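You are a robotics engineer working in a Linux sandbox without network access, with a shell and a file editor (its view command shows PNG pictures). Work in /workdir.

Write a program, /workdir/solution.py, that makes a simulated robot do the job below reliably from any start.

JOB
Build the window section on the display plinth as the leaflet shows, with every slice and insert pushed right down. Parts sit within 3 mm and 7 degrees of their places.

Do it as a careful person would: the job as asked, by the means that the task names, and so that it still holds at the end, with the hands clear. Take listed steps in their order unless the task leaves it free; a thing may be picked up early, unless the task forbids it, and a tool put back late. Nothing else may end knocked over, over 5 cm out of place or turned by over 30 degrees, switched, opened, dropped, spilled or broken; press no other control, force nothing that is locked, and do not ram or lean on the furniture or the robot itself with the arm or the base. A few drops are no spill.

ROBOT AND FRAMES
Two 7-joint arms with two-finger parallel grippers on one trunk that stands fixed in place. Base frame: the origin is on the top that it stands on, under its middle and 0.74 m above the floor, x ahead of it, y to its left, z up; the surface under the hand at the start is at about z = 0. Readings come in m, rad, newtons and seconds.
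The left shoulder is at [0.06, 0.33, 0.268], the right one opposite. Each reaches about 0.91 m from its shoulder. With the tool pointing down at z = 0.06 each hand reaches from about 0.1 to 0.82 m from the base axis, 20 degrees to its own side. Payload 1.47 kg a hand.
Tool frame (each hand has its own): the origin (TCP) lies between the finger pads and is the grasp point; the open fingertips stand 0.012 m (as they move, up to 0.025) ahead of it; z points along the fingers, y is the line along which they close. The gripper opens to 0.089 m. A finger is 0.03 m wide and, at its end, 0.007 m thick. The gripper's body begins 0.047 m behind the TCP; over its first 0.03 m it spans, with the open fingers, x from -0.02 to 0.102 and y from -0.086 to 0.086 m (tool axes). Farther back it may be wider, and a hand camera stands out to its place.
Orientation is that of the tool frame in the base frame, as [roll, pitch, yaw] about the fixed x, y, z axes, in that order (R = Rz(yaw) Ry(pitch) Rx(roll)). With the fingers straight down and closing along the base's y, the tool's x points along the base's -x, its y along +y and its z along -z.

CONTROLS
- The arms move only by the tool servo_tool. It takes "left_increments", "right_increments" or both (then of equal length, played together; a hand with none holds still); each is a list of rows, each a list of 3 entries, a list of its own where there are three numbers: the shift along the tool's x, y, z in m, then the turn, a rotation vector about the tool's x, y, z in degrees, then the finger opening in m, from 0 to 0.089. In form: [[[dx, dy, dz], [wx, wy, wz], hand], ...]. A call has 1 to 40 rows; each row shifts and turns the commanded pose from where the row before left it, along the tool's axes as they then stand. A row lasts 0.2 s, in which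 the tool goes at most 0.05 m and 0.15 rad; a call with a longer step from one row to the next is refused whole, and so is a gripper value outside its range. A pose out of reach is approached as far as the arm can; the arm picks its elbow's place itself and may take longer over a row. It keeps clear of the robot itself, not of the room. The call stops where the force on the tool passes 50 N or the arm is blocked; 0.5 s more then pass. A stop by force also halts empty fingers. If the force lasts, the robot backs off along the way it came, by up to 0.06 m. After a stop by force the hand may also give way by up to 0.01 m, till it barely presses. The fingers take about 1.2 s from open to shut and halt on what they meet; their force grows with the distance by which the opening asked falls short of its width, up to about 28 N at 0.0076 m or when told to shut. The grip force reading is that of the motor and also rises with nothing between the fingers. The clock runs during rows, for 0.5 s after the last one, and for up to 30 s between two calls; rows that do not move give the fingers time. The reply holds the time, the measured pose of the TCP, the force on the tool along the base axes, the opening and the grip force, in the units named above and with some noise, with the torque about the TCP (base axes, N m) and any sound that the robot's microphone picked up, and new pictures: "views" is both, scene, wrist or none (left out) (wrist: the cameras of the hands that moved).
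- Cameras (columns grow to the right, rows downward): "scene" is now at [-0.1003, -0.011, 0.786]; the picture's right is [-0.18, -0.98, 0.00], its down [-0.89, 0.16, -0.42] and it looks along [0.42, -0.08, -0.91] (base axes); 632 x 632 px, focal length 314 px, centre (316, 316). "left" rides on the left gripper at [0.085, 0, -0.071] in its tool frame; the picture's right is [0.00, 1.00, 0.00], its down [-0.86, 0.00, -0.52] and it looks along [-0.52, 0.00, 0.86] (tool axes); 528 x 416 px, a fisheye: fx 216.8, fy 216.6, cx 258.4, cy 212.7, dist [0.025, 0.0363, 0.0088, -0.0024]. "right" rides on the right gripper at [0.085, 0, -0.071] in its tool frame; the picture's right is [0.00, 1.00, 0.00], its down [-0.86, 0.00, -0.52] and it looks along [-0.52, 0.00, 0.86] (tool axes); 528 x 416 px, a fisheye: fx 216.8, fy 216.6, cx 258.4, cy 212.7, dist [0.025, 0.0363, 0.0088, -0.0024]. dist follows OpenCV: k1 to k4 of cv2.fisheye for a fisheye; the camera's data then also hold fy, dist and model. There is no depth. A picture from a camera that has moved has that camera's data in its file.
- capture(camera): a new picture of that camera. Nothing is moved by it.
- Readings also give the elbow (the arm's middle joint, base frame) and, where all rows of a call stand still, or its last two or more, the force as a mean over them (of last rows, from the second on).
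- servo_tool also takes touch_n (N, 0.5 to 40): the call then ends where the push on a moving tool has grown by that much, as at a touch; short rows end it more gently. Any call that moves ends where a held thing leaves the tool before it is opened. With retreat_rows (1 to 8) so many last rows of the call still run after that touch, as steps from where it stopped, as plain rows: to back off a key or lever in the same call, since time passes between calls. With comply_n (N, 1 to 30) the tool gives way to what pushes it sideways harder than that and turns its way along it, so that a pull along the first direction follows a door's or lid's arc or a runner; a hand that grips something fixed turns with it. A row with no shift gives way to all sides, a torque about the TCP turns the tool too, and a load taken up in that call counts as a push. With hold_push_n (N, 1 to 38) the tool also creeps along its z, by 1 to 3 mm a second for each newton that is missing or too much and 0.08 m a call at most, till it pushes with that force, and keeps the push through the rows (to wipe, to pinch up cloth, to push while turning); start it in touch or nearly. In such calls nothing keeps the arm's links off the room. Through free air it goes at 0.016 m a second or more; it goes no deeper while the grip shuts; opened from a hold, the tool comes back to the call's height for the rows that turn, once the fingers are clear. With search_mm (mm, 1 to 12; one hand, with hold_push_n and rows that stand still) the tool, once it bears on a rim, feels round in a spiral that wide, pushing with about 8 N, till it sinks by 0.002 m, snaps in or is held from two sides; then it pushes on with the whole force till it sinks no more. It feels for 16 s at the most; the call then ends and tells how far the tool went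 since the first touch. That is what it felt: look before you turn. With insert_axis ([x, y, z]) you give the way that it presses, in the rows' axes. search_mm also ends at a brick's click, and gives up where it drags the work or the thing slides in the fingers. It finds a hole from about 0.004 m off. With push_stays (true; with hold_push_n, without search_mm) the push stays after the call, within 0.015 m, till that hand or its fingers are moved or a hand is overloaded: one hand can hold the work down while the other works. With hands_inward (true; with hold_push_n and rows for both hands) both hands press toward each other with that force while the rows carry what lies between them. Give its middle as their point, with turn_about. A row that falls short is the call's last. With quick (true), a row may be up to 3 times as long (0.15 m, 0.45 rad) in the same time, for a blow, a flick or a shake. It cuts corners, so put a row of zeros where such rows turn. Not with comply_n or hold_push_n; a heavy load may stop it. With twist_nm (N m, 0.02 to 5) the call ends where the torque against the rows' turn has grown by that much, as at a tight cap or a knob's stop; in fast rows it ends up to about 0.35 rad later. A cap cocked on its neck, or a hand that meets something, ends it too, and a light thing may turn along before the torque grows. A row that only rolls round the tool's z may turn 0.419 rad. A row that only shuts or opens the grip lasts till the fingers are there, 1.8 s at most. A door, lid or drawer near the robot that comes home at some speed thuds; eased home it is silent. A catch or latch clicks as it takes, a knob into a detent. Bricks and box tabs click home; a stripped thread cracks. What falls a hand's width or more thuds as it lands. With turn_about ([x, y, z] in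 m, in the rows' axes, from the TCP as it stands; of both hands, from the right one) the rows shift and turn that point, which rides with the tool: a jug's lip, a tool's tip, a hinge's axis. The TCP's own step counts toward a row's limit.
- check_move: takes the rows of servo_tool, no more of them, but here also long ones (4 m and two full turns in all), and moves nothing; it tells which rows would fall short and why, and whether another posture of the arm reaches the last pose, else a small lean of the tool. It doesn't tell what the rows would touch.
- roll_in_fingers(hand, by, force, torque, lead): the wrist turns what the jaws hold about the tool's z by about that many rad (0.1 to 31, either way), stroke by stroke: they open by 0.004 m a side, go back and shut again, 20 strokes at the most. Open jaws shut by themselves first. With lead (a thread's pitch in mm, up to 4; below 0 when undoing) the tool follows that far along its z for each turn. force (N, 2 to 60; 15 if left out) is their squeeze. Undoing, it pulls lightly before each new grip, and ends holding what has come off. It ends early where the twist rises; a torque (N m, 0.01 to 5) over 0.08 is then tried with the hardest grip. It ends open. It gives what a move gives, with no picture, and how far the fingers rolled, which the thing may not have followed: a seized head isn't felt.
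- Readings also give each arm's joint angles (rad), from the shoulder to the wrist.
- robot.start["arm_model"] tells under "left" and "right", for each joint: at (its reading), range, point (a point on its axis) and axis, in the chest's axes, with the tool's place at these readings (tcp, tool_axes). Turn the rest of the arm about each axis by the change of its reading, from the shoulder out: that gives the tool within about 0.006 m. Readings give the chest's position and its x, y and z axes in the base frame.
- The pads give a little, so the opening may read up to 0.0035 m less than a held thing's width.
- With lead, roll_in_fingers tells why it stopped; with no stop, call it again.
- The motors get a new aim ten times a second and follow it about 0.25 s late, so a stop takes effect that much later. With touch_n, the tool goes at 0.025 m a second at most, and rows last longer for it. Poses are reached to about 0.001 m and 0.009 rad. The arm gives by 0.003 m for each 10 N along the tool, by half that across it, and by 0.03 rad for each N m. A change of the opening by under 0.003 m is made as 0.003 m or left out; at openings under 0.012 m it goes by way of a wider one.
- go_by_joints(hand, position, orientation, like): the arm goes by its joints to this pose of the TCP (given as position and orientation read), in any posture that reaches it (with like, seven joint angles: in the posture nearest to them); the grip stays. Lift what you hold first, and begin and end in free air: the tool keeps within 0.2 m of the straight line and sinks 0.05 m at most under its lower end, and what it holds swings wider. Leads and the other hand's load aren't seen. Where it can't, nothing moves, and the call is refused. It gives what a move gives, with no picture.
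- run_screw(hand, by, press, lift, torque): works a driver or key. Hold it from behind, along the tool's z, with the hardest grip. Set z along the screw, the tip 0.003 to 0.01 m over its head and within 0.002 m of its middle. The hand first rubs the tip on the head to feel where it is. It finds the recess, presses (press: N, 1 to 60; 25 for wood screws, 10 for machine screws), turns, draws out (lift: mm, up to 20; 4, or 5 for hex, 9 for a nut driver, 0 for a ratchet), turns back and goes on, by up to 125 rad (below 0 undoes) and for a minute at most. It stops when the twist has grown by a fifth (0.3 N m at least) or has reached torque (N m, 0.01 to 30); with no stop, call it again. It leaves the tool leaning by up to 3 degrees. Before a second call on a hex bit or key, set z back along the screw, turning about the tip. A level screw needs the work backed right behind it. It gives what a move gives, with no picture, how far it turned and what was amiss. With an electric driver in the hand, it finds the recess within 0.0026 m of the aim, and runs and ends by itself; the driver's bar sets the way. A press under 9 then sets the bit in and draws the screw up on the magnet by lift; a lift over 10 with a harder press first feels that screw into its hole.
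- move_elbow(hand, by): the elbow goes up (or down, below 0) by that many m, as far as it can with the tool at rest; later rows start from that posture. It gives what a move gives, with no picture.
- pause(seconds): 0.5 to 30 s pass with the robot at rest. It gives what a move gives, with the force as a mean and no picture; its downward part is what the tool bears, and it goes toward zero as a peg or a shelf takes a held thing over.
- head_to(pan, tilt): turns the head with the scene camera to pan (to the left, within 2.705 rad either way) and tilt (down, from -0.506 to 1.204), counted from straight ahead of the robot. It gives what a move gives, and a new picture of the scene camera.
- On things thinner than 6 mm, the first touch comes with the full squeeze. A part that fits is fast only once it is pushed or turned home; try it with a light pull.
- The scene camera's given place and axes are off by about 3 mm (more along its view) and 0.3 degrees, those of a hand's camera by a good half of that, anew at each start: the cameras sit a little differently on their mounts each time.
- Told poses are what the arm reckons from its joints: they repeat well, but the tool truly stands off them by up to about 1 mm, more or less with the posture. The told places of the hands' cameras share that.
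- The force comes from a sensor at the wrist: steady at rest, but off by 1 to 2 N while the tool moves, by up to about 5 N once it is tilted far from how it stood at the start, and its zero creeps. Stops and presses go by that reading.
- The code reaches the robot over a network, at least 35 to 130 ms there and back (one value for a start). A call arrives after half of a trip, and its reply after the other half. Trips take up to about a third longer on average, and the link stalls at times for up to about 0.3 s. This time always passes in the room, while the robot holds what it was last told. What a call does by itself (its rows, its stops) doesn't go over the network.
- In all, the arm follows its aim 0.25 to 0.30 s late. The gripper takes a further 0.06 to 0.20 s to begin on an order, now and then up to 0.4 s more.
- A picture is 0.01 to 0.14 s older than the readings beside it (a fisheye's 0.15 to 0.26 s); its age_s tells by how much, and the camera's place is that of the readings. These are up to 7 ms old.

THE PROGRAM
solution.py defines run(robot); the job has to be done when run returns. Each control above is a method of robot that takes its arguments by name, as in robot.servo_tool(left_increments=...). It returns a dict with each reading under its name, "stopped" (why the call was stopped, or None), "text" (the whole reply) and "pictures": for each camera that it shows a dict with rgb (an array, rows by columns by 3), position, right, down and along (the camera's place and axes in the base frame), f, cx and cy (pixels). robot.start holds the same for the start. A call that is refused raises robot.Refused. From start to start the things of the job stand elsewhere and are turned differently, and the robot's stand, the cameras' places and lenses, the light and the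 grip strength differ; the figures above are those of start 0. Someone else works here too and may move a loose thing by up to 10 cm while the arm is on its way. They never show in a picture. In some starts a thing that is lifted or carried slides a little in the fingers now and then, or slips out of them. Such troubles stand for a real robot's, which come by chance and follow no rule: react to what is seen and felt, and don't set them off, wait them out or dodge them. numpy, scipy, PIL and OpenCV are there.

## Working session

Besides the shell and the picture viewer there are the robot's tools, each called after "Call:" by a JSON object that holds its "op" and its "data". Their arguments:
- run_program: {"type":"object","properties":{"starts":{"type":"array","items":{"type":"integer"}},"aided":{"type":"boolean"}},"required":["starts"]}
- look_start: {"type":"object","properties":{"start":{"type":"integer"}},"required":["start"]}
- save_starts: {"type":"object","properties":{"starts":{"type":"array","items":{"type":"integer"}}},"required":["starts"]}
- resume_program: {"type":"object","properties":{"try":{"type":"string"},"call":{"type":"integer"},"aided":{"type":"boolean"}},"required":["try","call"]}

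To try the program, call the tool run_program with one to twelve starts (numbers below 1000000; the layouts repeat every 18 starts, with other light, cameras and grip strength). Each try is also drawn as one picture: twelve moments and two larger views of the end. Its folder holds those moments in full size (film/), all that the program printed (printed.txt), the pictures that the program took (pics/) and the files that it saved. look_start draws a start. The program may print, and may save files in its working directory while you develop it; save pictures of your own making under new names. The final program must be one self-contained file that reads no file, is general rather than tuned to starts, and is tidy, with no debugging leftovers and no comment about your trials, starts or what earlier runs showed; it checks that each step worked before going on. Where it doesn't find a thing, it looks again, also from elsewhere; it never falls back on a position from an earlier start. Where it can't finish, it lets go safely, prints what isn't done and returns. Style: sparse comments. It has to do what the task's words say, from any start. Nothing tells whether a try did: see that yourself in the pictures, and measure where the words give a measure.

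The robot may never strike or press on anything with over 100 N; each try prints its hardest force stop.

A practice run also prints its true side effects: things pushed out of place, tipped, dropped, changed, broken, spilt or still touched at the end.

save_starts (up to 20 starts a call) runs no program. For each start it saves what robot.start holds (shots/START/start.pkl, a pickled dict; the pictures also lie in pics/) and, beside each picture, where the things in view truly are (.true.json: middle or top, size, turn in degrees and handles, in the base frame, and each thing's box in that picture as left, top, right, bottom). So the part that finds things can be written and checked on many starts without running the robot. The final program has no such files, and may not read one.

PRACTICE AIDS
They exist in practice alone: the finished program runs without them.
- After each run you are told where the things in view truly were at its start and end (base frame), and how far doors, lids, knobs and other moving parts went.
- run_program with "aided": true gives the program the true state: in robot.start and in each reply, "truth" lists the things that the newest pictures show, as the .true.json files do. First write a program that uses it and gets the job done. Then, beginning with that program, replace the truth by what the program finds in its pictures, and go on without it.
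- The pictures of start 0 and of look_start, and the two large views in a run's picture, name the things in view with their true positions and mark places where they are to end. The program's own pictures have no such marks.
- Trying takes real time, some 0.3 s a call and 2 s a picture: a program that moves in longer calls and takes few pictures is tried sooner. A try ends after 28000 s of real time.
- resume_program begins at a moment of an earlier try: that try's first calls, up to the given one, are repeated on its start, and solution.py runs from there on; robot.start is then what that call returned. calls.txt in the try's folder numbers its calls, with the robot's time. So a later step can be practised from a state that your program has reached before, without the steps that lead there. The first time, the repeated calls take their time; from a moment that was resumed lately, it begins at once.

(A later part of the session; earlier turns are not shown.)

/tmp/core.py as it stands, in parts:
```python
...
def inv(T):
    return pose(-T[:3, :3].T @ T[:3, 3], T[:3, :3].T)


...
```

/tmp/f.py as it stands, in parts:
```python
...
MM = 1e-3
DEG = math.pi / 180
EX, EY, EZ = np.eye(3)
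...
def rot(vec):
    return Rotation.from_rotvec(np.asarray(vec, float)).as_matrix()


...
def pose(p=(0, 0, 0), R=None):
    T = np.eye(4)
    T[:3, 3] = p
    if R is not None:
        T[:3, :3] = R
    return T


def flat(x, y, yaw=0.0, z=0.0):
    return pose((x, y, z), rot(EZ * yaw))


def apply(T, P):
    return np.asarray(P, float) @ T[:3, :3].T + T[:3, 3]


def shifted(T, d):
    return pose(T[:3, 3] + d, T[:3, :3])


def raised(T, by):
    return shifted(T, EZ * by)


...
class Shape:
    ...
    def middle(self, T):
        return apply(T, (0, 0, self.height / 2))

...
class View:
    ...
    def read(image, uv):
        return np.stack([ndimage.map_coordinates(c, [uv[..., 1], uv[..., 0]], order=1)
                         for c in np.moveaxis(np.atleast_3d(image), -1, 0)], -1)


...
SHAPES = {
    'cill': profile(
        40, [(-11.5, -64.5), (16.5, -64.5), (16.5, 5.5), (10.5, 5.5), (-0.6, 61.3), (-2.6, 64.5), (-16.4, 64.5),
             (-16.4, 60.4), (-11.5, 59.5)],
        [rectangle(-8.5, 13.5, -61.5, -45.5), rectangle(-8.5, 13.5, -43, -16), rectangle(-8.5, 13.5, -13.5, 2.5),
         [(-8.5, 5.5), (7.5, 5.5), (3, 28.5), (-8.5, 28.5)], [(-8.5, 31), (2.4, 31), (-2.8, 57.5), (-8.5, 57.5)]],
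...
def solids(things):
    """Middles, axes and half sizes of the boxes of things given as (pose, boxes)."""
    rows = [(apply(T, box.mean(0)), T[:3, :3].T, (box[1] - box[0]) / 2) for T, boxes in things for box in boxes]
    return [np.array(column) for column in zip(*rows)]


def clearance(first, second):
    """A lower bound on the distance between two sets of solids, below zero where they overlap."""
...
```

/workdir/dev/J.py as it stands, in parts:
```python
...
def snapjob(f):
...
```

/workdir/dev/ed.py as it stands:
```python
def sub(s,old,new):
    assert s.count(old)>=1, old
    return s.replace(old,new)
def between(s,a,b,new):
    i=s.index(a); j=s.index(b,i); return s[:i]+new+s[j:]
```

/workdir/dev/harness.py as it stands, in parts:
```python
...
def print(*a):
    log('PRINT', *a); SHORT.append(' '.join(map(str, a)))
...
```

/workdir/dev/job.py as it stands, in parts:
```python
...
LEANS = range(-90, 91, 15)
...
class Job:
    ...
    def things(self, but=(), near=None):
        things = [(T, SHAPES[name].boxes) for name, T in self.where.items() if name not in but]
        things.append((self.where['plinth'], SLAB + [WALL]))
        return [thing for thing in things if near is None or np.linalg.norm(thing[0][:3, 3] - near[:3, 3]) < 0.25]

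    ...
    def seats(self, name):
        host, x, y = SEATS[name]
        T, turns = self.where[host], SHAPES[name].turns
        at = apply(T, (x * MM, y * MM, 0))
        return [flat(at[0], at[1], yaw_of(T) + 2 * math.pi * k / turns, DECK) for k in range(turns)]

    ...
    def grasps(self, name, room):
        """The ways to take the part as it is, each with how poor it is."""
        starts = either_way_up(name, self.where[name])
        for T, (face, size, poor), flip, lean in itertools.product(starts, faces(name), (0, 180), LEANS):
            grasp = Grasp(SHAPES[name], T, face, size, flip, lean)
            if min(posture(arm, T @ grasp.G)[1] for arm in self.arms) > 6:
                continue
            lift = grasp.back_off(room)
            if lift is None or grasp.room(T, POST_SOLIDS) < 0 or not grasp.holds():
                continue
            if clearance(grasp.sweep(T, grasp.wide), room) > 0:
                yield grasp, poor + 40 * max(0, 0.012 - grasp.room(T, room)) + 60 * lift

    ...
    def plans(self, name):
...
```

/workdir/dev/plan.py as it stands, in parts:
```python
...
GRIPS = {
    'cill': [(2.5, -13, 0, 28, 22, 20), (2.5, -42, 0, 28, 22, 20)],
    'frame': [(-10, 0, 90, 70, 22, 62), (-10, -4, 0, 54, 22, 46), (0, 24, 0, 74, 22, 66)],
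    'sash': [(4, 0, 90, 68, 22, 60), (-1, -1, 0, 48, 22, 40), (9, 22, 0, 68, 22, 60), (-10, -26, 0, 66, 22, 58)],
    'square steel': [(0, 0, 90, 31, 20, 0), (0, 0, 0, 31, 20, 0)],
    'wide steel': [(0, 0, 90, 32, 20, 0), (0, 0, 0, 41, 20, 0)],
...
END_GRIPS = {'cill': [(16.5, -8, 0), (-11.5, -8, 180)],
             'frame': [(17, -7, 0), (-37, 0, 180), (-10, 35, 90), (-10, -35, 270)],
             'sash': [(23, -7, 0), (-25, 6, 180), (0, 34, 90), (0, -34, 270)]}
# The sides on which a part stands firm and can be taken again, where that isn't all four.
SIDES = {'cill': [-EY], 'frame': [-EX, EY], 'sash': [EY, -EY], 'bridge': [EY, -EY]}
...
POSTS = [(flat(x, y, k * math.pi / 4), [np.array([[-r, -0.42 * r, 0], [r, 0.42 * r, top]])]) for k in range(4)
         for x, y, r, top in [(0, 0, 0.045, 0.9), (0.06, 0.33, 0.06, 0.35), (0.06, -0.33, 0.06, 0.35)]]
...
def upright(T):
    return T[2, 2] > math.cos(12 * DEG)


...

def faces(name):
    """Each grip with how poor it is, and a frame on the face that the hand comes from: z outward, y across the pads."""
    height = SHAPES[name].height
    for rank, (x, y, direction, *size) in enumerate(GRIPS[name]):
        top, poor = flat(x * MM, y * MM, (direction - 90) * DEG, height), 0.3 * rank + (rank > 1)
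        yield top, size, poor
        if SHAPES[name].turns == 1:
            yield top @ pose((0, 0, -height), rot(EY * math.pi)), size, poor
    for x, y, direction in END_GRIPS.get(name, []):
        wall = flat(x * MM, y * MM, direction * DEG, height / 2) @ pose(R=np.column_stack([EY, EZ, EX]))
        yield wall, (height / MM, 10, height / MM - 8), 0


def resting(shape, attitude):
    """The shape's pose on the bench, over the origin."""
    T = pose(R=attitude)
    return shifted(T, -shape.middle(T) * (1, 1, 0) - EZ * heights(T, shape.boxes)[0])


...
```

Call:
{"op": "resume_program", "data": {"try": "041_start79", "call": 419, "aided": true}}

```text
start 79: the program ran to its end; ended at 801 s after 110 calls; force stops 0; side effects: none; picture: runs/045_start79/film.png
truly, at the start (base frame, m): cill slice middle [0.361, 0.108, 0.02], turned -97.0 degrees; frame slice middle [0.253, -0.344, 0.025], turned 114.0 degrees; sash slice middle [0.215, 0.174, 0.03], turned -111.0 degrees; bead slice middle [0.405, -0.411, 0.045], turned -91.0 degrees; glazing slice middle [0.507, -0.242, 0.038], turned 47.0 degrees; square steel insert middle [0.445, -0.481, 0.037], turned 7.0 degrees; wide steel insert middle [0.47, 0.207, 0.042], turned 66.0 degrees; yellow foam insert middle [0.497, -0.077, 0.04], turned 8.0 degrees; green foam insert middle [0.502, -0.119, 0.045], turned 8.0 degrees; blue glazing bridge middle [0.508, -0.158, 0.052], turned -82.0 degrees; display plinth middle [0.31, -0.1, 0.016], turned -90.0 degrees; insert holder middle [0.502, -0.119, 0.011], turned -82.0 degrees; leaflet middle [0.663, -0.151, 0.133], turned -89.0 degrees
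truly, at the end (base frame, m): cill slice middle [0.318, -0.004, 0.038], turned -90.0 degrees; frame slice middle [0.289, -0.058, 0.043], turned -90.0 degrees; sash slice middle [0.274, -0.108, 0.048], turned -90.0 degrees; bead slice middle [0.25, -0.142, 0.063], turned -89.0 degrees; glazing slice middle [0.278, -0.173, 0.056], turned -90.0 degrees; square steel insert middle [0.29, -0.056, 0.055], turned 0.0 degrees; wide steel insert middle [0.275, -0.107, 0.06], turned 90.0 degrees; yellow foam insert middle [0.264, -0.048, 0.053], turned 90.0 degrees; green foam insert middle [0.25, -0.107, 0.058], turned 90.0 degrees; blue glazing bridge middle [0.279, -0.136, 0.065], turned 90.0 degrees
bridge: the lift was cut short | built 10 real 158
```

```bash
cd /workdir/runs; ls | tail -4; cut -c1-190 044_start74/log.txt; echo; cut -c1-190 045_start79/log.txt
```

```text
042_start74
043_start74
044_start74
045_start79
[476 729] --- bead right cost 4.1 w 0.02 lean 30->30 yaw -211->-180 short 11 final True up 1
[478 738]   match take bead 1 q 0.85 moved [ 0.6 -0.1  0.   0.   0.   1. ] err [-0.7 -0.4  0.1] yaw 1.3 tilt 0/0
[481 742]    short of goal [-4.1  0.8 -5.8  0.1 -0.1 -0.3] None [-0.4, 0.3, 0.4]
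[482 744] PRINT bead: the fingers did not get round it
[490 744] --- bead right cost 7.1 w 0.023 lean 45->45 yaw -300->-270 short 0 final False up 1
[492 752]   match take bead 1 q 0.88 moved [-0.2 -0.6 -0.  -0.   0.  -2. ] err [-1.1  0.1  0.1] yaw -0.7 tilt 0/0
[496 758] PRINT bead: the fingers did not get round it
[504 758] --- bead right cost 7.4 w 0.023 lean -60->-60 yaw -122->-135 short 0 final False up 1
[507 771]   match take bead 1 q 0.80 moved [ 0.3 -0.5 -0.  -0.   0.   0.8] err [-1.6  0.1  0. ] yaw 0.1 tilt 0/0
[514 780]   track bead slid [-0.  -0.1  0.   0.   0.2  0. ] q 0.92 err [-1.5  0.8  0.4] yaw 0.1 tilt 0/0 gap 22.40
[516 785]   track bead slid [ 0.  -0.3  0.1  0.1 -0.   0.1] q 0.90 err [-1.3 -0.  -0.2] yaw -0.2 tilt 0/0 gap 22.40
[518 787]   track bead slid [ 0.1 -0.  -0.2 -0.   0.1 -0. ] q 0.91 err [-1.3  0.2 -0.2] yaw -0.2 tilt 0/0 gap 22.40
[518 787]   sight bead [0. 0. 0. 0. 0. 0.] q [0.26]
[521 792]    lever [0. 0.] limit 12
[522 793]   track bead slid [-0.  -0.1 -0.5 -0.  -0.1 -0. ] q 0.90 err [-1.2  0.4  0.2] yaw -0.2 tilt 0/0 gap 22.40
[526 798]   match inspect bead 1 q 0.80 moved [ 0.7  0.8 -0.  -0.   0.  -0.6] err [-0.9 -0.1 -0. ] yaw -0.6 tilt 0/0
[529 804]   match inspect bead 2 q 0.76 moved [-0.   0.9 -0.  -0.  -0.  -0.4] err [-0.3  0.4 -0. ] yaw -0.4 tilt 0/0
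[531 804] --- bead right cost 0.4 w 0.02 lean 0->0 yaw -225->-180 short 11 final True up 1
[533 808]   match take bead 1 q 0.84 moved [-0.   0.2 -0.  -0.   0.   1.7] err [-0.2  0.2 -0.1] yaw 1.4 tilt 0/0
[538 816]   track bead slid [ 0.  -0.3 -0.2  0.   0.4 -0.1] q 0.79 err [ 0.3  0.4 -0.2] yaw -0.6 tilt 0/0 gap 20.40
[540 823]   track bead slid [ 0.2 -0.3 -0.   0.   0.1 -0.1] q 0.82 err [0.4 0.4 0.3] yaw -0.6 tilt 1/0 gap 20.40
[542 825]   track bead slid [ 0.2  0.1  0.  -0.1 -0.   0. ] q 0.83 err [-0.1  0.7  0.4] yaw -1.1 tilt 0/0 gap 20.40
[542 825]   sight bead [0. 0. 0. 0. 0. 0.] q [0.0]
[548 835]    lever [0. 0.] limit 12
[549 835]   track bead slid [-0.1 -0.4  0.1  0.1 -0.5 -0.1] q 0.80 err [-0.1  1.5 -0.1] yaw 0.0 tilt 1/0 gap 20.40
[553 840]   match inspect bead 1 q 0.91 moved [  0.9   2.8 -11.4   0.9   0.    0.7] err [0.1 0.7 0.5] yaw 0.7 tilt 0/0
[565 864]   match review cill 4 q 0.87 moved [-0.3 -0.5 -0.2  0.  -0.1 -0.2] err [ 0.2  0.7 -0.2] yaw -0.3 tilt 0/0
[565 864]   match review frame 4 q 0.75 moved [-0.6 -0.4  0.2 -0.8  0.2 -0. ] err [0.  1.4 0.2] yaw -0.1 tilt 1/1
[565 864]   match review sash 4 q 0.79 moved [-0.4 -1.2  0.2 -0.8 -0.5 -0.4] err [-0.7  0.5  0.2] yaw -0.5 tilt 1/0
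[565 864]   match review square steel 4 q 0.72 moved [ 1.2 -0.7  0.3  0.4 -0.2 -0.3] err [0.1 0.9 0.3] yaw -0.4 tilt 0/1
[565 864]   match review wide steel 4 q 0.70 moved [ 1.4 -0.3  0.4 -1.1 -0.5 -0.5] err [ 0.1  1.8 -0.6] yaw -0.6 tilt 1/1
[565 864]   match review yellow foam 4 q 0.69 moved [ 0.7 -0.6  0.5 -0.4 -0.2  0.4] err [0.2 0.5 0.5] yaw 0.3 tilt 0/1
[565 864]   match review green foam 4 q 0.75 moved [ 0.9 -0.1  0.1 -0.6 -0.2 -0.2] err [-0.   0.6  0.1] yaw -0.3 tilt 1/0
[565 864]   match review glazing 4 q 0.75 moved [ 0.6 -1.1 -0.  -0.  -0.3  0.2] err [-0.1  0.7 -0.5] yaw 0.1 tilt 0/0
[565 864]   match review bridge 4 q 0.61 moved [-0.6 -0.1  0.3 -0.   0.1 -0.6] err [-0.   0.9  0.3] yaw -0.7 tilt 0/0
[565 864]   match review bead 4 q 0.73 moved [ 0.4 -0.9 -0.  -0.2 -0.2 -0.5] err [-0.5  0.7 -0. ] yaw -0.6 tilt 0/0

[421 616] --- bridge right cost 0.1 w 0.005 lean 0->0 yaw -172->-180 short 8 final True up 1
[428 629]   match take bridge 2 q 0.74 moved [ 0.2  0.1 -0.   0.3 -0.2 -0.3] err [ 0.9 -0.1 -0. ] yaw -0.7 tilt 3/3
[433 634]    stop: stopped in row 8 (right hand): the held thing left the tool; the comma z 231.60
[434 637]    not holding 0.00 5.00
[434 637] PRINT bridge: the lift was cut short
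[446 657]   locate holder q 0.81 [ 502.8 -118.8   -0. ] err [ 0.8  0.2 -0. ] yaw -0.5 tilt 0/0
[446 657]   locate bridge q 0.15 [ 508.3 -160.     5. ] err [39.5 60.9 48.9] yaw -20.0 tilt 1/90
[446 657]   locate bridge q 0.15 [ 508.3 -160.     5. ] err [39.5 60.9 48.9] yaw -20.0 tilt 1/90
[446 657]   search bridge q 0.74 err [ 0.3  0.3 -1.8] yaw -86.9 tilt 91/90
[458 683]   match find bridge 8 q 0.68 moved  err [ 0.5  0.6 -0.7] yaw -44.0 tilt 90/90
[460 683] --- bridge right cost 5.5 w 0.028 lean -45->45 yaw -153->-270 short 0 final True up 1
[467 704]   match take bridge 2 q 0.72 moved [-0.   0.2  0.4 -0.1  0.2  0.2] err [-0.   0.7 -0.5] yaw -44.7 tilt 89/90
[472 710]   track bridge slid [ 0.   0.1 -0.1 -0.2  0.1  0.2] q 0.85 err [-0.5  0.   0.1] yaw -62.1 tilt 90/90 gap 28.10
[474 719]   track bridge slid [-0.   0.2  0.1 -0.3 -0.3  0.1] q 0.85 err [ 0.  -0.3  0.4] yaw 1.1 tilt 0/1 gap 28.10
[476 721]   track bridge slid [ 0.  -0.1  0.   0.1  0.1  0. ] q 0.84 err [ 0.1 -0.   0.4] yaw 0.7 tilt 0/1 gap 28.10
[476 721]   sight bridge [ 0. -0.  0.  0.  0.  0.] q [0.88]
[483 733]    creep 8.8:10 8.6:15 side [-3.5  1.8] xy [ 0.6 -0.2] gap 28.10
[483 733]    lever [ 15.  -29.1] limit 12
[487 737]   match inspect bridge 1 q 0.57 moved [ 0.6  0.4 -0.1 -0.3  0.4  0.4] err [-0.2 -0.1  8.4] yaw 0.2 tilt 1/0
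[490 743]   match inspect bridge 2 q 0.72 moved [ 0.2  0.2 -8.2 -0.4  0.  -0.6] err [-0.3  0.7  0.4] yaw -0.8 tilt 1/0
[492 743] --- bead right cost 0.1 w 0.02 lean -0->0 yaw -181->-180 short 11 final True up 1
[494 747]   match take bead 1 q 0.87 moved [ 0.  -0.1  0.  -0.   0.   1.3] err [ 0.  -0.6 -0.1] yaw 1.3 tilt 0/0
[500 756]   track bead slid [-0.1 -0.5  0.   0.4  0.5 -0.1] q 0.86 err [ 0.9  0.4 -0.3] yaw -0.5 tilt 0/0 gap 20.00
[502 760]   track bead slid [-0.1  0.2 -0.1  0.1 -0.2  0. ] q 0.85 err [0.5 0.2 0.3] yaw -0.5 tilt 0/0 gap 20.00
[504 762]   track bead slid [-0.1  0.2  0.5 -0.  -0.2  0. ] q 0.85 err [ 0.2  0.2 -0.7] yaw 0.2 tilt 0/0 gap 20.00
[504 762]   sight bead [-0.  0.  0.  0.  0.  0.] q [0.0]
[510 772]    lever [0. 0.] limit 12
[511 772]   track bead slid [-0.1 -0.1 -0.2 -0.   0.2 -0. ] q 0.79 err [ 0.2  1.1 -0.4] yaw 0.2 tilt 0/0 gap 20.00
[515 777]   match inspect bead 1 q 0.85 moved [ -1.9  -0.5 -10.8   0.1   0.2   0.8] err [ 0.7 -0.  -0.1] yaw 0.0 tilt 0/0
[527 796]   match review cill 4 q 0.83 moved [-0.3  0.8 -0.1  0.1  0.3 -0.3] err [ 1.   0.  -0.1] yaw -0.4 tilt 0/0
[527 796]   match review frame 4 q 0.71 moved [-1.   0.4  0.5 -1.1  0.1 -0.2] err [0.6 0.3 0.5] yaw -0.3 tilt 1/1
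[527 796]   match review sash 4 q 0.74 moved [-1.   0.8  0.2 -0.1 -0.4 -0.4] err [0.4 0.5 0.2] yaw -0.5 tilt 0/0
[527 796]   match review square steel 4 q 0.66 moved [-0.3  2.4  0.9  0.7  1.8  0.1] err [-0.4  1.3  0.9] yaw 0.0 tilt 2/1
[527 796]   match review wide steel 4 q 0.67 moved [ 1.2 -1.1  0.3  0.  -0.  -0.8] err [0.2 0.5 0.3] yaw -0.9 tilt 0/0
[527 796]   match review yellow foam 4 q 0.69 moved [ 1.3 -0.6  0.4  0.4 -0.1 -0.5] err [0.3 0.7 0.4] yaw -0.6 tilt 0/1
[527 796]   match review green foam 4 q 0.70 moved [ 1.6 -0.2 -0.   0.7 -0.1 -0.5] err [-0.4  0.9 -0. ] yaw -0.6 tilt 1/0
[527 796]   match review glazing 4 q 0.75 moved [-0.6  1.1  0.   0.2  0.3 -0.2] err [ 0.5 -0.  -0.5] yaw -0.3 tilt 0/0
[527 796]   match review bridge 4 q 0.69 moved [ 1.2  0.6  0.3 -0.6 -0.5  0.3] err [-0.3  0.1  0.3] yaw 0.2 tilt 1/0
[527 796]   match review bead 4 q 0.84 moved [-0.7  0.2  0.   0.2  0.1 -0.4] err [0.9 0.2 0. ] yaw -1.5 tilt 0/0
```

Call:
{"op": "run_program", "data": {"starts": [76,80,81,82,83,84], "aided": true}}

```text
start 76: the program ran to its end; ended at 909 s after 585 calls; force stops 0; side effects: none; picture: runs/046_start76/film.png
truly, at the start (base frame, m): cill slice middle [0.366, 0.111, 0.02], turned -97.0 degrees; frame slice middle [0.225, -0.304, 0.025], turned 6.0 degrees; sash slice middle [0.127, 0.205, 0.03], turned -88.0 degrees; bead slice middle [0.385, -0.446, 0.045], turned -122.0 degrees; glazing slice middle [0.407, -0.327, 0.038], turned 6.0 degrees; square steel insert middle [0.266, -0.401, 0.037], turned 31.0 degrees; wide steel insert middle [0.438, 0.26, 0.042], turned -11.0 degrees; yellow foam insert middle [0.465, -0.028, 0.04], turned 0.0 degrees; green foam insert middle [0.465, -0.07, 0.045], turned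 0.0 degrees; blue glazing bridge middle [0.465, -0.11, 0.052], turned -90.0 degrees; leaflet middle [0.631, -0.091, 0.133], turned -84.0 degrees; insert holder middle [0.465, -0.07, 0.011], turned -90.0 degrees; display plinth middle [0.31, -0.1, 0.016], turned -90.0 degrees
truly, at the end (base frame, m): cill slice middle [0.318, -0.004, 0.038], turned -90.0 degrees; frame slice middle [0.289, -0.058, 0.043], turned -90.0 degrees; sash slice middle [0.274, -0.108, 0.048], turned -91.0 degrees; bead slice middle [0.25, -0.143, 0.063], turned -90.0 degrees; glazing slice middle [0.277, -0.174, 0.056], turned -90.0 degrees; square steel insert middle [0.289, -0.056, 0.056], turned 0.0 degrees; wide steel insert middle [0.274, -0.108, 0.061], turned -91.0 degrees; yellow foam insert middle [0.263, -0.048, 0.053], turned 90.0 degrees; green foam insert middle [0.249, -0.107, 0.058], turned 89.0 degrees; blue glazing bridge middle [0.277, -0.136, 0.065], turned -89.0 degrees
square steel: the carry was cut short; bead: the lift was cut short | built 10 real 1104

start 80: the program ran to its end; ended at 769 s after 525 calls; force stops 0; side effects: none; picture: runs/046_start80/film.png
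truly, at the start (base frame, m): cill slice middle [0.389, 0.218, 0.02], turned -90.0 degrees; frame slice middle [0.181, -0.265, 0.025], turned -116.0 degrees; sash slice middle [0.194, 0.171, 0.03], turned 3.0 degrees; bead slice middle [0.298, -0.411, 0.045], turned -123.0 degrees; glazing slice middle [0.407, -0.322, 0.038], turned 128.0 degrees; square steel insert middle [0.591, -0.364, 0.037], turned 71.0 degrees; wide steel insert middle [0.598, 0.329, 0.042], turned -118.0 degrees; yellow foam insert middle [0.528, -0.025, 0.04], turned -3.0 degrees; green foam insert middle [0.526, -0.067, 0.045], turned -3.0 degrees; blue glazing bridge middle [0.523, -0.106, 0.052], turned -93.0 degrees; insert holder middle [0.526, -0.067, 0.011], turned -93.0 degrees; display plinth middle [0.36, -0.05, 0.016], turned -90.0 degrees; leaflet middle [0.704, -0.114, 0.133], turned -87.0 degrees
truly, at the end (base frame, m): cill slice middle [0.368, 0.045, 0.038], turned -90.0 degrees; frame slice middle [0.338, -0.009, 0.043], turned -90.0 degrees; sash slice middle [0.324, -0.059, 0.048], turned -90.0 degrees; bead slice middle [0.301, -0.093, 0.063], turned -91.0 degrees; glazing slice middle [0.327, -0.124, 0.056], turned -90.0 degrees; square steel insert middle [0.339, -0.007, 0.055], turned 90.0 degrees; wide steel insert middle [0.324, -0.058, 0.061], turned -90.0 degrees; yellow foam insert middle [0.313, 0.001, 0.053], turned 90.0 degrees; green foam insert middle [0.299, -0.058, 0.058], turned 90.0 degrees; blue glazing bridge middle [0.326, -0.085, 0.065], turned -90.0 degrees
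 | built 10 real 961

start 81: the program ran to its end; ended at 846 s after 557 calls; force stops 0; side effects: none; picture: runs/046_start81/film.png
truly, at the start (base frame, m): cill slice middle [0.442, 0.223, 0.02], turned -63.0 degrees; frame slice middle [0.339, -0.285, 0.025], turned 129.0 degrees; sash slice middle [0.232, 0.272, 0.03], turned 162.0 degrees; bead slice middle [0.283, -0.37, 0.045], turned -52.0 degrees; glazing slice middle [0.51, -0.254, 0.038], turned -45.0 degrees; square steel insert middle [0.46, -0.369, 0.037], turned 95.0 degrees; wide steel insert middle [0.575, 0.232, 0.042], turned -100.0 degrees; yellow foam insert middle [0.515, 0.022, 0.04], turned 0.0 degrees; green foam insert middle [0.515, -0.02, 0.045], turned 0.0 degrees; blue glazing bridge middle [0.515, -0.06, 0.052], turned -90.0 degrees; display plinth middle [0.36, -0.05, 0.016], turned -90.0 degrees; insert holder middle [0.515, -0.02, 0.011], turned -90.0 degrees; leaflet middle [0.684, -0.109, 0.133], turned -97.0 degrees
truly, at the end (base frame, m): cill slice middle [0.368, 0.046, 0.038], turned -90.0 degrees; frame slice middle [0.338, -0.009, 0.043], turned -90.0 degrees; sash slice middle [0.324, -0.059, 0.048], turned -90.0 degrees; bead slice middle [0.283, -0.37, 0.045], turned -52.0 degrees; glazing slice middle [0.51, -0.254, 0.038], turned -45.0 degrees; square steel insert middle [0.339, -0.006, 0.055], turned 90.0 degrees; wide steel insert middle [0.324, -0.058, 0.06], turned -90.0 degrees; yellow foam insert middle [0.313, 0.002, 0.053], turned -90.0 degrees; green foam insert middle [0.506, -0.031, 0.028], turned 96.0 degrees; blue glazing bridge middle [0.515, -0.064, 0.052], turned -90.0 degrees
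green foam: the carry was cut short; green foam: no arm can take it; green foam: no arm can take it; green foam: no arm can take it; green foam: no arm can take it; green foam: no arm can take it; green foam: no arm can take it; Stopped: the green foam could not be fitted | built 6 real 932

start 82: the program ran to its end; ended at 917 s after 603 calls; force stops 0; side effects: none; picture: runs/046_start82/film.png
truly, at the start (base frame, m): cill slice middle [0.333, 0.126, 0.02], turned -63.0 degrees; frame slice middle [0.408, -0.373, 0.025], turned 92.0 degrees; sash slice middle [0.247, 0.285, 0.03], turned 14.0 degrees; bead slice middle [0.378, -0.483, 0.045], turned -84.0 degrees; glazing slice middle [0.453, -0.245, 0.038], turned 28.0 degrees; square steel insert middle [0.295, -0.501, 0.037], turned 29.0 degrees; wide steel insert middle [0.472, 0.277, 0.042], turned -122.0 degrees; yellow foam insert middle [0.465, -0.028, 0.04], turned 0.0 degrees; green foam insert middle [0.465, -0.07, 0.045], turned 0.0 degrees; blue glazing bridge middle [0.465, -0.11, 0.052], turned -90.0 degrees; insert holder middle [0.465, -0.07, 0.011], turned -90.0 degrees; leaflet middle [0.64, -0.166, 0.133], turned -81.0 degrees; display plinth middle [0.31, -0.1, 0.016], turned -90.0 degrees
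truly, at the end (base frame, m): cill slice middle [0.318, -0.005, 0.038], turned -90.0 degrees; frame slice middle [0.289, -0.059, 0.044], turned -90.0 degrees; sash slice middle [0.274, -0.108, 0.049], turned -90.0 degrees; bead slice middle [0.25, -0.143, 0.063], turned -90.0 degrees; glazing slice middle [0.278, -0.174, 0.056], turned -90.0 degrees; square steel insert middle [0.29, -0.056, 0.056], turned 0.0 degrees; wide steel insert middle [0.274, -0.107, 0.061], turned -90.0 degrees; yellow foam insert middle [0.264, -0.049, 0.053], turned 90.0 degrees; green foam insert middle [0.25, -0.107, 0.058], turned 90.0 degrees; blue glazing bridge middle [0.277, -0.136, 0.065], turned -90.0 degrees
square steel: the carry was cut short; bead: the lift was cut short | built 10 real 1091

start 83: the program ran to its end; ended at 943 s after 589 calls; force stops 0; side effects: none; picture: runs/046_start83/film.png
truly, at the start (base frame, m): cill slice middle [0.401, 0.198, 0.02], turned -81.0 degrees; frame slice middle [0.119, -0.224, 0.025], turned -162.0 degrees; sash slice middle [0.294, 0.379, 0.03], turned -17.0 degrees; bead slice middle [0.275, -0.253, 0.045], turned -70.0 degrees; glazing slice middle [0.363, -0.224, 0.038], turned 169.0 degrees; square steel insert middle [0.383, -0.309, 0.037], turned 88.0 degrees; wide steel insert middle [0.27, 0.472, 0.042], turned -161.0 degrees; yellow foam insert middle [0.42, 0.054, 0.04], turned -1.0 degrees; green foam insert middle [0.419, 0.012, 0.045], turned -1.0 degrees; blue glazing bridge middle [0.419, -0.028, 0.052], turned -91.0 degrees; leaflet middle [0.589, -0.091, 0.133], turned -84.0 degrees; insert holder middle [0.419, 0.012, 0.011], turned -91.0 degrees
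truly, at the end (base frame, m): cill slice middle [0.268, 0.095, 0.038], turned -90.0 degrees; frame slice middle [0.239, 0.04, 0.043], turned -90.0 degrees; sash slice middle [0.224, -0.01, 0.048], turned -90.0 degrees; bead slice middle [0.201, -0.044, 0.063], turned -90.0 degrees; glazing slice middle [0.228, -0.074, 0.056], turned -90.0 degrees; square steel insert middle [0.239, 0.043, 0.055], turned 90.0 degrees; wide steel insert middle [0.225, -0.009, 0.06], turned 90.0 degrees; yellow foam insert middle [0.214, 0.05, 0.053], turned -90.0 degrees; green foam insert middle [0.2, -0.009, 0.058], turned -90.0 degrees; blue glazing bridge middle [0.227, -0.036, 0.065], turned -90.0 degrees
bead: the lift was cut short | built 10 real 1116

start 84: the program ran to its end; ended at 845 s after 559 calls; force stops 0; side effects: none; picture: runs/046_start84/film.png
truly, at the start (base frame, m): cill slice middle [0.216, 0.218, 0.02], turned -137.0 degrees; frame slice middle [0.212, -0.324, 0.025], turned 98.0 degrees; sash slice middle [0.197, 0.378, 0.03], turned 1.0 degrees; bead slice middle [0.308, -0.42, 0.045], turned -103.0 degrees; glazing slice middle [0.389, -0.314, 0.038], turned -2.0 degrees; square steel insert middle [0.379, -0.5, 0.037], turned -51.0 degrees; wide steel insert middle [0.432, 0.44, 0.042], turned 178.0 degrees; yellow foam insert middle [0.421, 0.109, 0.04], turned 5.0 degrees; green foam insert middle [0.425, 0.067, 0.045], turned 5.0 degrees; blue glazing bridge middle [0.428, 0.027, 0.052], turned -85.0 degrees; leaflet middle [0.594, 0.046, 0.133], turned -87.0 degrees; insert holder middle [0.425, 0.067, 0.011], turned -85.0 degrees; display plinth middle [0.26, -0.05, 0.016], turned -90.0 degrees
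truly, at the end (base frame, m): cill slice middle [0.268, 0.045, 0.038], turned -90.0 degrees; frame slice middle [0.238, -0.01, 0.043], turned -90.0 degrees; sash slice middle [0.224, -0.059, 0.048], turned -91.0 degrees; bead slice middle [0.2, -0.094, 0.063], turned -91.0 degrees; glazing slice middle [0.228, -0.124, 0.056], turned -90.0 degrees; square steel insert middle [0.239, -0.008, 0.055], turned 0.0 degrees; wide steel insert middle [0.224, -0.058, 0.061], turned 89.0 degrees; yellow foam insert middle [0.214, 0.0, 0.053], turned -90.0 degrees; green foam insert middle [0.199, -0.057, 0.058], turned -91.0 degrees; blue glazing bridge middle [0.228, -0.086, 0.065], turned -90.0 degrees
square steel: it is not where it was; wide steel: it is not where it was | built 10 real 1038
```

```bash
cd /workdir/runs; grep -n -F -e "--- green" 046_start81/log.txt; sed -n '/--- green/,$p' 046_start81/log.txt | cut -c1-190 | head -60; ls 046_start81 046_start81/film
```

```text
89:[338 496] --- green foam right cost 0.7 w 0.0115 lean 1->0 yaw -179->-90 short 25 final True up 1
[338 496] --- green foam right cost 0.7 w 0.0115 lean 1->0 yaw -179->-90 short 25 final True up 1
[345 508]   match take green foam 2 q 0.77 moved [ 0.6 -0.2 -0.  -0.2  0.4 -0.4] err [-0.1  1.9 -0. ] yaw 0.3 tilt 1/0
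[351 516]   track green foam slid [-0.5 -0.  -0.6 -0.   0.4 -0. ] q 0.74 err [-0.3  1.1  0.5] yaw 0.1 tilt 0/0 gap 7.30
[352 516]    stop: stopped in row 8 (right hand): the held thing left the tool; the comma z 214.00
[353 519]    not holding 0.00 11.50
[353 519] PRINT green foam: the carry was cut short
[365 539]   locate holder q 0.62 [515.  -18.1   0. ] err [0.  1.9 0. ] yaw 0.4 tilt 0/0
[365 539]   locate green foam q 0.17 [521.1 -16.2   5. ] err [14.8 14.5 17. ] yaw 80.6 tilt 1/90
[365 539]   locate green foam q 0.17 [521.1 -16.2   5. ] err [14.8 14.5 17. ] yaw 80.6 tilt 1/90
[365 539]   search green foam q 0.78 err [ 0.5  1.9 -0. ] yaw 0.5 tilt 90/90
[377 563]   match find green foam 8 q 0.75 moved  err [ 0.2  1.8 -0. ] yaw 0.4 tilt 90/90
[387 581] PRINT green foam: no arm can take it
[399 599]   locate holder q 0.62 [514.9 -18.4  -0. ] err [-0.1  1.6 -0. ] yaw 0.4 tilt 0/0
[399 599]   locate green foam q 0.20 [518.  -14.3   5. ] err [12.8 16.1 17. ] yaw 87.0 tilt 1/90
[399 599]   locate green foam q 0.20 [518.  -14.3   5. ] err [12.8 16.1 17. ] yaw 87.0 tilt 1/90
[399 599]   search green foam q 0.78 err [-0.2  1.5 -0.6] yaw 0.3 tilt 90/90
[411 621]   match find green foam 8 q 0.74 moved  err [ 0.   1.5 -0.5] yaw 0.4 tilt 90/90
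[421 633] PRINT green foam: no arm can take it
[433 651]   locate holder q 0.62 [514.7 -18.3  -0. ] err [-0.3  1.7 -0. ] yaw 0.4 tilt 0/0
[433 651]   locate green foam q 0.17 [517.  -14.7   5. ] err [11.9 16.  17. ] yaw 86.4 tilt 1/90
[433 651]   locate green foam q 0.17 [517.  -14.7   5. ] err [11.9 16.  17. ] yaw 86.4 tilt 1/90
[433 651]   search green foam q 0.73 err [-0.3  1.6 -0.5] yaw 0.5 tilt 90/90
[445 675]   match find green foam 8 q 0.73 moved  err [-0.   1.5 -0.5] yaw 0.4 tilt 90/90
[455 687] PRINT green foam: no arm can take it
[467 705]   locate holder q 0.64 [514.9 -18.5  -0. ] err [-0.1  1.5 -0. ] yaw 0.3 tilt 0/0
[467 705]   locate green foam q 0.16 [518.1 -14.8   5. ] err [13.3 15.8 17. ] yaw 86.3 tilt 2/90
[467 705]   locate green foam q 0.16 [518.1 -14.8   5. ] err [13.3 15.8 17. ] yaw 86.3 tilt 2/90
[467 705]   search green foam q 0.74 err [-0.1  1.5 -0.7] yaw 0.4 tilt 90/90
[479 727]   match find green foam 8 q 0.74 moved  err [-0.1  1.6 -0.4] yaw 0.4 tilt 90/90
[489 740] PRINT green foam: no arm can take it
[501 757]   locate holder q 0.64 [514.9 -18.4  -0. ] err [-0.1  1.6 -0. ] yaw 0.3 tilt 0/0
[501 757]   locate green foam q 0.15 [518.  -15.2   5. ] err [12.9 15.1 17. ] yaw 84.0 tilt 2/90
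[501 757]   locate green foam q 0.15 [518.  -15.2   5. ] err [12.9 15.1 17. ] yaw 84.0 tilt 2/90
[501 757]   search green foam q 0.74 err [-0.1  1.5 -0.6] yaw 0.3 tilt 90/90
[513 782]   match find green foam 8 q 0.73 moved  err [-0.   1.5 -0.4] yaw 0.5 tilt 90/90
[523 794] PRINT green foam: no arm can take it
[535 812]   locate holder q 0.63 [514.8 -18.5  -0. ] err [-0.2  1.5 -0. ] yaw 0.3 tilt 0/0
[535 812]   locate green foam q 0.17 [517.6 -15.3   5. ] err [12.7 15.5 17. ] yaw 85.4 tilt 2/90
[535 812]   locate green foam q 0.17 [517.6 -15.3   5. ] err [12.7 15.5 17. ] yaw 85.4 tilt 2/90
[535 812]   search green foam q 0.74 err [-0.2  1.5 -0.6] yaw 0.3 tilt 90/90
[547 834]   match find green foam 8 q 0.74 moved  err [-0.1  1.6 -0.5] yaw 0.3 tilt 90/90
[557 846] PRINT green foam: no arm can take it
[557 846] PRINT Stopped: the green foam could not be fitted
046_start81:
calls.txt
film
film.png
log.txt
pics
printed.txt
shots.pkl
snap_cill_61_84.1.pkl
snap_frame_85_144.2.pkl
snap_greenfoam_334_491.0.pkl
snap_sash_113_184.7.pkl
snap_squaresteel_141_229.1.pkl
snap_widesteel_203_313.6.pkl
snap_yellowfoam_266_400.8.pkl
solution.py

046_start81/film:
00_0s.png
01_18s.png
02_56s.png
03_83s.png
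04_154s.png
05_196s.png
06_280s.png
07_347s.png
08_479s.png
09_594s.png
10_772s.png
11_846s.png
```

```bash
cd /workdir/dev; cat t35.py; echo ------; cat t36.py; echo ------; cat J.py; echo -----; cat T.py
```

```text
exec(open('J.py').read())
run=sys.argv[1]; lo,hi=int(sys.argv[2]),int(sys.argv[3]); name=sys.argv[4]
S=[s for s in pickle.load(open(f'../runs/{run}/shots.pkl','rb')) if lo<s['call']<=hi]
job=Job(FakeRobot(pickle.load(open('/workdir/shots/0/start.pkl','rb')))); job.where=dict(S[-1]['where'])
def lean(T): return round(math.atan2(-T[2,0],-T[2,2])/DEG)
room=job.room([name]); T=job.where[name]; print(T[2,:3].round(2).tolist(),SHAPES[name].middle(T)/MM)
for (k,(face,size,poor)),flip,l in itertools.product(enumerate(faces(name)),(0,180),LEANS):
    g=Grasp(SHAPES[name],T,face,size,flip,l)
    c=[posture(a,T@g.G)[1] for a in job.arms]
    if min(c)>6: continue
    lift=g.back_off(room)
    print(k,size[0],flip,l,lean(T@g.G),np.array(c),lift,g.holds(),g.frees(T,g.wide),round(g.room(T,room),4))
P=job.plans(name); print(len(P))
------
exec(open('J.py').read())
ims=[]
for run,name in [a.split(':') for a in sys.argv[1:]]:
    A=pickle.load(open(f'../runs/{run}/shots.pkl','rb'))
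    S=[s for s in A if 'around' in s['tag'] and s['tag'].endswith(name)][-4:]
    print(run,[s['call'] for s in S],S[-1]['truth'][NAMES[name]])
    for s in S:
        v=mkview(s,{}); ims.append(np.clip(v.rgb,0,255).astype(np.uint8)[:340,60:460].copy())
    while len(ims)%4: ims.append(0*ims[0])
montage(ims)
------
exec(open('/workdir/dev/T.py').read())
for f in ['plan','job']: exec(open(f'/workdir/dev/{f}.py').read())
class FakeRobot:
    def __init__(s,start): s.start=start
def snapjob(f):
    st=pickle.load(open('/workdir/shots/0/start.pkl','rb'))
    job=Job(FakeRobot(st))
    mine, arms, k, tr = pickle.load(open(f,'rb'))
    job.__dict__.update(mine); job.arm = job.arms[k]
    for arm, d in zip(job.arms, arms):
        arm.camera.__dict__.update(d.pop('camera')); arm.__dict__.update(d)
    return job
-----
import sys,time,pickle,glob
for f in ['core','parts','vision','arm']: exec(open(f'/workdir/dev/{f}.py').read())
import vt
np.set_printoptions(precision=1,suppress=True,linewidth=200)
NAMES = {'cill': 'cill slice', 'frame': 'frame slice', 'sash': 'sash slice', 'square steel': 'square steel insert', 'wide steel': 'wide steel insert', 'yellow foam': 'yellow foam insert', 'green foam': 'green foam insert', 'glazing': 'glazing slice', 'bridge': 'blue glazing bridge', 'bead': 'bead slice', 'plinth': 'display plinth'}
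def tpose(st,n):
    t=vt.truth(st)[NAMES.get(n,n)]; return flat(*t['centre'][:2],t['yaw']*DEG,t['foot_top_z'][0])
NAMES.update(holder='insert holder',leaflet='leaflet')
def toolof(st,h): return pose(st[h+'_position'],Rotation.from_euler('xyz',st[h+'_orientation']).as_matrix())
def mkview(s,cams):
    h=s['hand']; c=cams.setdefault(h,Camera())
    if 'mount' in s: c.mount[:]=s['mount']
    if s.get('gain') is not None: c.gain=s['gain']
    if not h: return View(s['pic'],c)
    st=s['state']
    return View(s['pic'],c,(toolof(st,h),finger_boxes(st[h+'_finger_gap'])))
def err(T,Q,turns=1): return np.r_[(T[:2,3]-Q[:2,3])*1e3, wrap(yaw_of(T)-yaw_of(Q),2*math.pi/turns)/DEG]
def dpose(A,B):
    D=inv(B)@A; return np.r_[D[:3,3]/MM,rotvec(D[:3,:3])/DEG]
def overlay(v,shape,T,size=70,k=3,blockers=(),c=None):
    idx,P,g,d,w,_=measure(v,shape,T,2,blockers)
    c=v.project(shape.middle(T)) if c is None else c
    x,y=np.clip(c.astype(int),size,np.array(v.rgb.shape[1::-1])-size)
    im=cv2.resize(np.clip(v.rgb[y-size:y+size,x-size:x+size],0,255).astype(np.uint8),None,fx=k,fy=k,interpolation=cv2.INTER_CUBIC)
    for p,dd,ww in zip(v.project(P),d,w):
        q=((p-[x-size,y-size]+0.5)*k-0.5).round().astype(int)
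        cv2.circle(im,tuple(map(int,q)),0,(0,255,255) if abs(dd)<0.8 and ww>0.25 else (255,0,255),-1)
    return im
def montage(ims,n=4,name='a'):
    ims=list(ims)
    while len(ims)%n: ims.append(0*ims[0])
    vt.save(np.vstack([np.hstack(ims[i:i+n]) for i in range(0,len(ims),n)]),name)

_truth=vt.truth
def fulltruth(run):
    st=int(run.split('start')[1]); T=_truth(st)
    for s in pickle.load(open(run+'/shots.pkl','rb')):
        for t in s.get('state',{}).get('truth',[]): T.setdefault(t['name'],t)
    vt.truth=lambda st: T
```

```bash
cd /workdir/dev; python3 t36.py "046_start81:green foam"; python3 t35.py 046_start81 365 380 "green foam" | head -80
```

```text
046_start81 [538, 541, 544, 547] {'name': 'green foam insert', 'centre': [0.506, -0.031, 0.028], 'size': [0.041, 0.012, 0.08], 'yaw': 96.0, 'tilt': 90, 'foot_top_z': [0.022, 0.034]}
[-0.01, -1.0, -0.01] [506.5 -29.1  28. ]
1 41 0 -90 0 [0. 0.] None True True -0.013
1 41 0 -75 15 [1.  1.6] None True True -0.013
1 41 0 -60 30 [3.8 4.2] None True True -0.0333
1 41 0 -45 45 [5.6 5.7] None True True -0.0693
1 41 180 45 -45 [4.9 4.9] None True True -0.0693
1 41 180 60 -30 [2.9 3.1] None True True -0.0106
1 41 180 75 -15 [0.9 1.4] None True True -0.013
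1 41 180 90 0 [0.3 0.2] None True True -0.013
0
```

View /workdir/v/a.png

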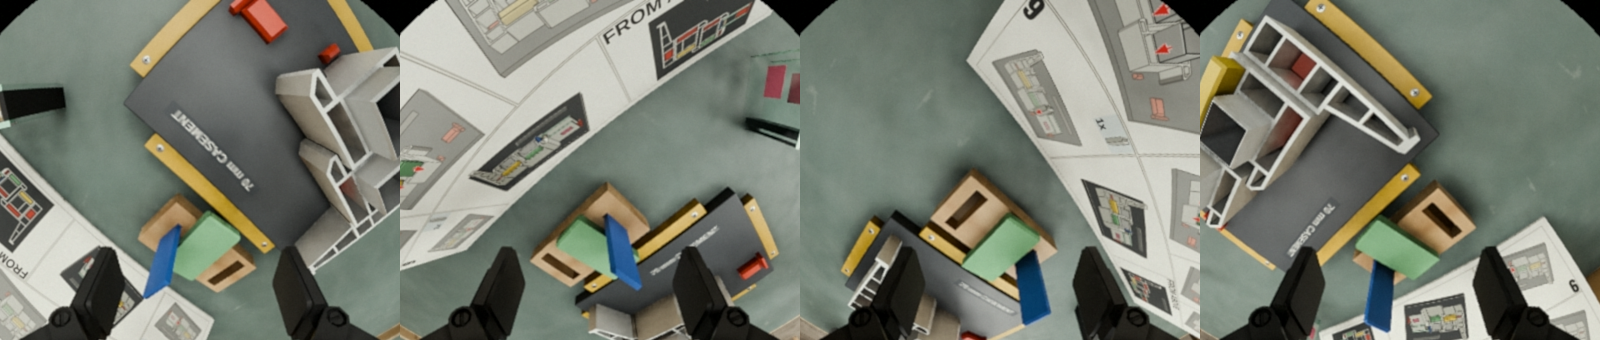

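```bash
cd /workdir/dev; cat > t47.py <<'EOF'
exec(open('J.py').read())
import random
names=sys.argv[1].split(','); N=int(sys.argv[2])
def landing(job,name,rng):
    shape=SHAPES[name]; a=shape.middle(job.where[name]); b=job.seats(name)[0][:3,3]
    others=solids(job.things([name])+POSTS)
    while True:
        p=a+(b-a)*rng.random()**3+np.r_[rng.normal(0,0.03,2),0]
        sides={'yellow foam':[EY,EY,EY,EY,EX],'green foam':[EY,EY,EY,EY,EX],'bridge':[EX],'glazing':[EY,-EY,EY,-EY,EX,-EX]}.get(name,[EX,EY,-EX,-EY])
        side=sides[rng.integers(len(sides))]
        rest=flat(p[0],p[1],rng.uniform(0,6.28))@resting(shape,rot(np.cross(EZ,side)*math.pi/2))
        base=0
        if np.all(np.abs(apply(inv(job.where['holder']),p)[:2])<(0.062,0.031)): base=0.022
        elif np.all(np.abs(apply(inv(job.where['plinth']),p)[:2])<(0.125,0.09)): base=0.018
        T=raised(rest,base)
        for _ in range(40):
            c=clearance(solids([(raised(T,0.001),shape.boxes)]),others)
            if c>0: break
            d=np.r_[rng.normal(0,0.003,2),0]
            if clearance(solids([(shifted(T,d+EZ*0.001),shape.boxes)]),others)>c: T=shifted(T,d)
        if c>0: return T,base
for name in names:
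    F=sorted(glob.glob(f'../runs/04[016]_*/snap_{name.replace(" ","")}_*.pkl'))
    rng=np.random.default_rng(1); res=[]; t0=time.time(); bad=[]
    for k in range(N):
        f=F[k%len(F)]; job=snapjob(f); job.balked=[]
        if name not in job.where or 'holder' not in job.where: continue
        T,base=landing(job,name,rng); job.where[name]=T
        P=job.plans(name); res.append((base,len(P)>0))
        if not P: bad.append((f,name,T))
    res=np.array(res)
    pickle.dump(bad,open(f'/tmp/bad_{name.replace(" ","")}.pkl','wb'))
    print(name,len(F),{b:f'{int(res[res[:,0]==b,1].sum())}/{(res[:,0]==b).sum()}' for b in (0,0.018,0.022)},round(time.time()-t0),flush=True)
EOF
(timeout 570 python3 t47.py "yellow foam,green foam,bridge" 40 > /tmp/o1 &  timeout 570 python3 t47.py "square steel,wide steel,glazing,bead" 30 > /tmp/o2; wait); cat /tmp/o1 /tmp/o2
```

```text
yellow foam 11 {0: '14/18', 0.018: '4/5', 0.022: '15/17'} 42
green foam 11 {0: '3/3', 0.018: '8/10', 0.022: '23/27'} 41
bridge 10 {0: '4/4', 0.018: '10/13', 0.022: '23/23'} 47
square steel 11 {0: '29/29', 0.018: '1/1', 0.022: '0/0'} 28
wide steel 11 {0: '30/30', 0.018: '0/0', 0.022: '0/0'} 33
glazing 10 {0: '28/28', 0.018: '2/2', 0.022: '0/0'} 28
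bead 9 {0: '28/29', 0.018: '1/1', 0.022: '0/0'} 27
```

```bash
cd /workdir/dev; cat > /tmp/e.py <<'EOF'
import sys; sys.path.insert(0,'/workdir/dev')
from ed import *
s=open('plan.py').read()
s=sub(s,"""             'sash': [(23, -7, 0), (-25, 6, 180), (0, 34, 90), (0, -34, 270)]}
""","""             'sash': [(23, -7, 0), (-25, 6, 180), (0, 34, 90), (0, -34, 270)],
             'square steel': [(15.5, 0, 0), (0, 15.5, 90)], 'yellow foam': [(23.5, 0, 0), (0, 6, 90)],
             'green foam': [(20.5, 0, 0), (0, 6, 90)], 'glazing': [(0, 14, 90), (0, -14, 270)]}
""")
s=between(s,"def faces(name):","def resting(",'''def faces(name, standing):
    """Each grip with how poor it is, and a frame on the face that the hand comes from: z outward, y across the pads."""
    shape = SHAPES[name]
    for rank, (x, y, direction, width, depth, opening) in enumerate(GRIPS[name]):
        top, poor = flat(x * MM, y * MM, (direction - 90) * DEG, shape.height), 0.3 * rank + (rank > 1)
        for face in [top] + [top @ pose((0, 0, -shape.height), rot(EY * math.pi))] * (shape.turns == 1):
            yield face, (width, depth, opening), poor
            if not standing:
                yield face, (width, depth - 14, opening), poor + 2
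    for x, y, direction in END_GRIPS.get(name, []):
        wall = flat(x * MM, y * MM, direction * DEG, shape.height / 2) @ pose(R=np.column_stack([EY, EZ, EX]))
        for turn in [0, math.pi][:shape.turns]:
            yield flat(0, 0, turn) @ wall, (shape.height / MM, 10, shape.height / MM - 12), 0


''')
open('plan.py','w').write(s)
s=open('job.py').read()
s=sub(s,"""        for T, (face, size, poor), flip, lean in itertools.product(starts, faces(name), (0, 180), LEANS):
""","""        grips = faces(name, upright(starts[0]))
        for T, (face, size, poor), flip, lean in itertools.product(starts, grips, (0, 180), LEANS):
""")
open('job.py','w').write(s)
EOF
python3 /tmp/e.py; sed -i 's/enumerate(faces(name))/enumerate(faces(name,upright(T)))/' t35.py
(timeout 570 python3 t47.py "yellow foam,green foam" 100 > /tmp/o1 &  timeout 570 python3 t47.py "bridge,bead" 100 > /tmp/o2; wait); cat /tmp/o1 /tmp/o2; python3 t35.py 046_start81 365 380 "green foam" | tail -40
```

```text
yellow foam 11 {0: '33/35', 0.018: '22/26', 0.022: '39/39'} 548
bridge 10 {0: '10/12', 0.018: '27/34', 0.022: '54/54'} 201
bead 9 {0: '87/88', 0.018: '9/12', 0.022: '0/0'} 177
3 41 0 -75 15 [1.4 1.9] None True True -0.0224
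3 41 0 -60 30 [4.2 4.5] None True True -0.0453
3 41 0 -45 45 [5.9 6. ] None True True -0.0813
3 41 180 45 -45 [5.2 5.2] None True True -0.0813
3 41 180 60 -30 [3.2 3.4] None True True -0.0103
3 41 180 75 -15 [1.3 1.6] None True True -0.0077
3 41 180 90 0 [0.3 0.2] None True True -0.0106
4 80.0 0 45 -46 [1.3 4.7] 0.019 True True 0.0013
4 80.0 0 60 -31 [0.7 2.9] None True True -0.021
4 80.0 0 75 -16 [0.3 1.2] None True True -0.0223
4 80.0 0 90 -1 [0.  0.2] 0.0205 False True 0.0016
4 80.0 180 -90 1 [0.1 0. ] 0.0205 False True 0.0015
4 80.0 180 -75 16 [0.8 1.4] None True True -0.0234
4 80.0 180 -60 31 [2.1 3.9] None True True -0.0168
4 80.0 180 -45 46 [2.4 5.4] 0.0115 True True 0.0013
5 80.0 0 -90 -1 [0.  0.2] 0.006 True True 0.0017
5 80.0 0 -75 14 [0.7 0.9] 0.009000000000000001 True True 0.0013
5 80.0 0 -60 29 [2.2 2.1] 0.012 True True 0.0017
5 80.0 0 -45 44 [3.6 2.5] 0.0135 True True 0.0016
5 80.0 180 30 -59 [4.6 2.5] 0.0155 True True 0.0013
5 80.0 180 45 -44 [2.7 1.3] 0.0135 True True 0.0016
5 80.0 180 60 -29 [1.1 0.7] 0.012 True True 0.0017
5 80.0 180 75 -14 [0.4 0.3] 0.011 True True 0.0016
5 80.0 180 90 1 [0.1 0. ] 0.0205 False True 0.0015
7 80.0 0 -45 -46 [1.3 4.5] None True True -0.0223
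7 80.0 0 -30 -31 [0.7 2.8] None True True -0.0248
7 80.0 0 -15 -16 [0.3 1.2] 0.0235 False True 0.0013
7 80.0 0 0 -1 [0.  0.2] 0.011 False True 0.0012
7 80.0 0 15 14 [0.7 0.9] 0.006 True True 0.0016
7 80.0 0 30 29 [2.1 2.1] 0.0115 True True 0.0013
7 80.0 0 45 44 [3.4 2.5] 0.0165 True True 0.0012
7 80.0 180 -60 -59 [4.3 2.5] 0.0205 True True 0.0014
7 80.0 180 -45 -44 [2.5 1.3] 0.0165 True True 0.0012
7 80.0 180 -30 -29 [1.  0.7] 0.0115 True True 0.0013
7 80.0 180 -15 -14 [0.4 0.3] 0.0085 True True 0.0012
7 80.0 180 0 1 [0.1 0. ] 0.0145 False True 0.0015
7 80.0 180 15 16 [0.8 1.3] 0.0235 False True 0.0013
7 80.0 180 30 31 [2.1 3.8] None True True -0.0245
7 80.0 180 45 46 [2.4 5.2] None True True -0.013
952
```

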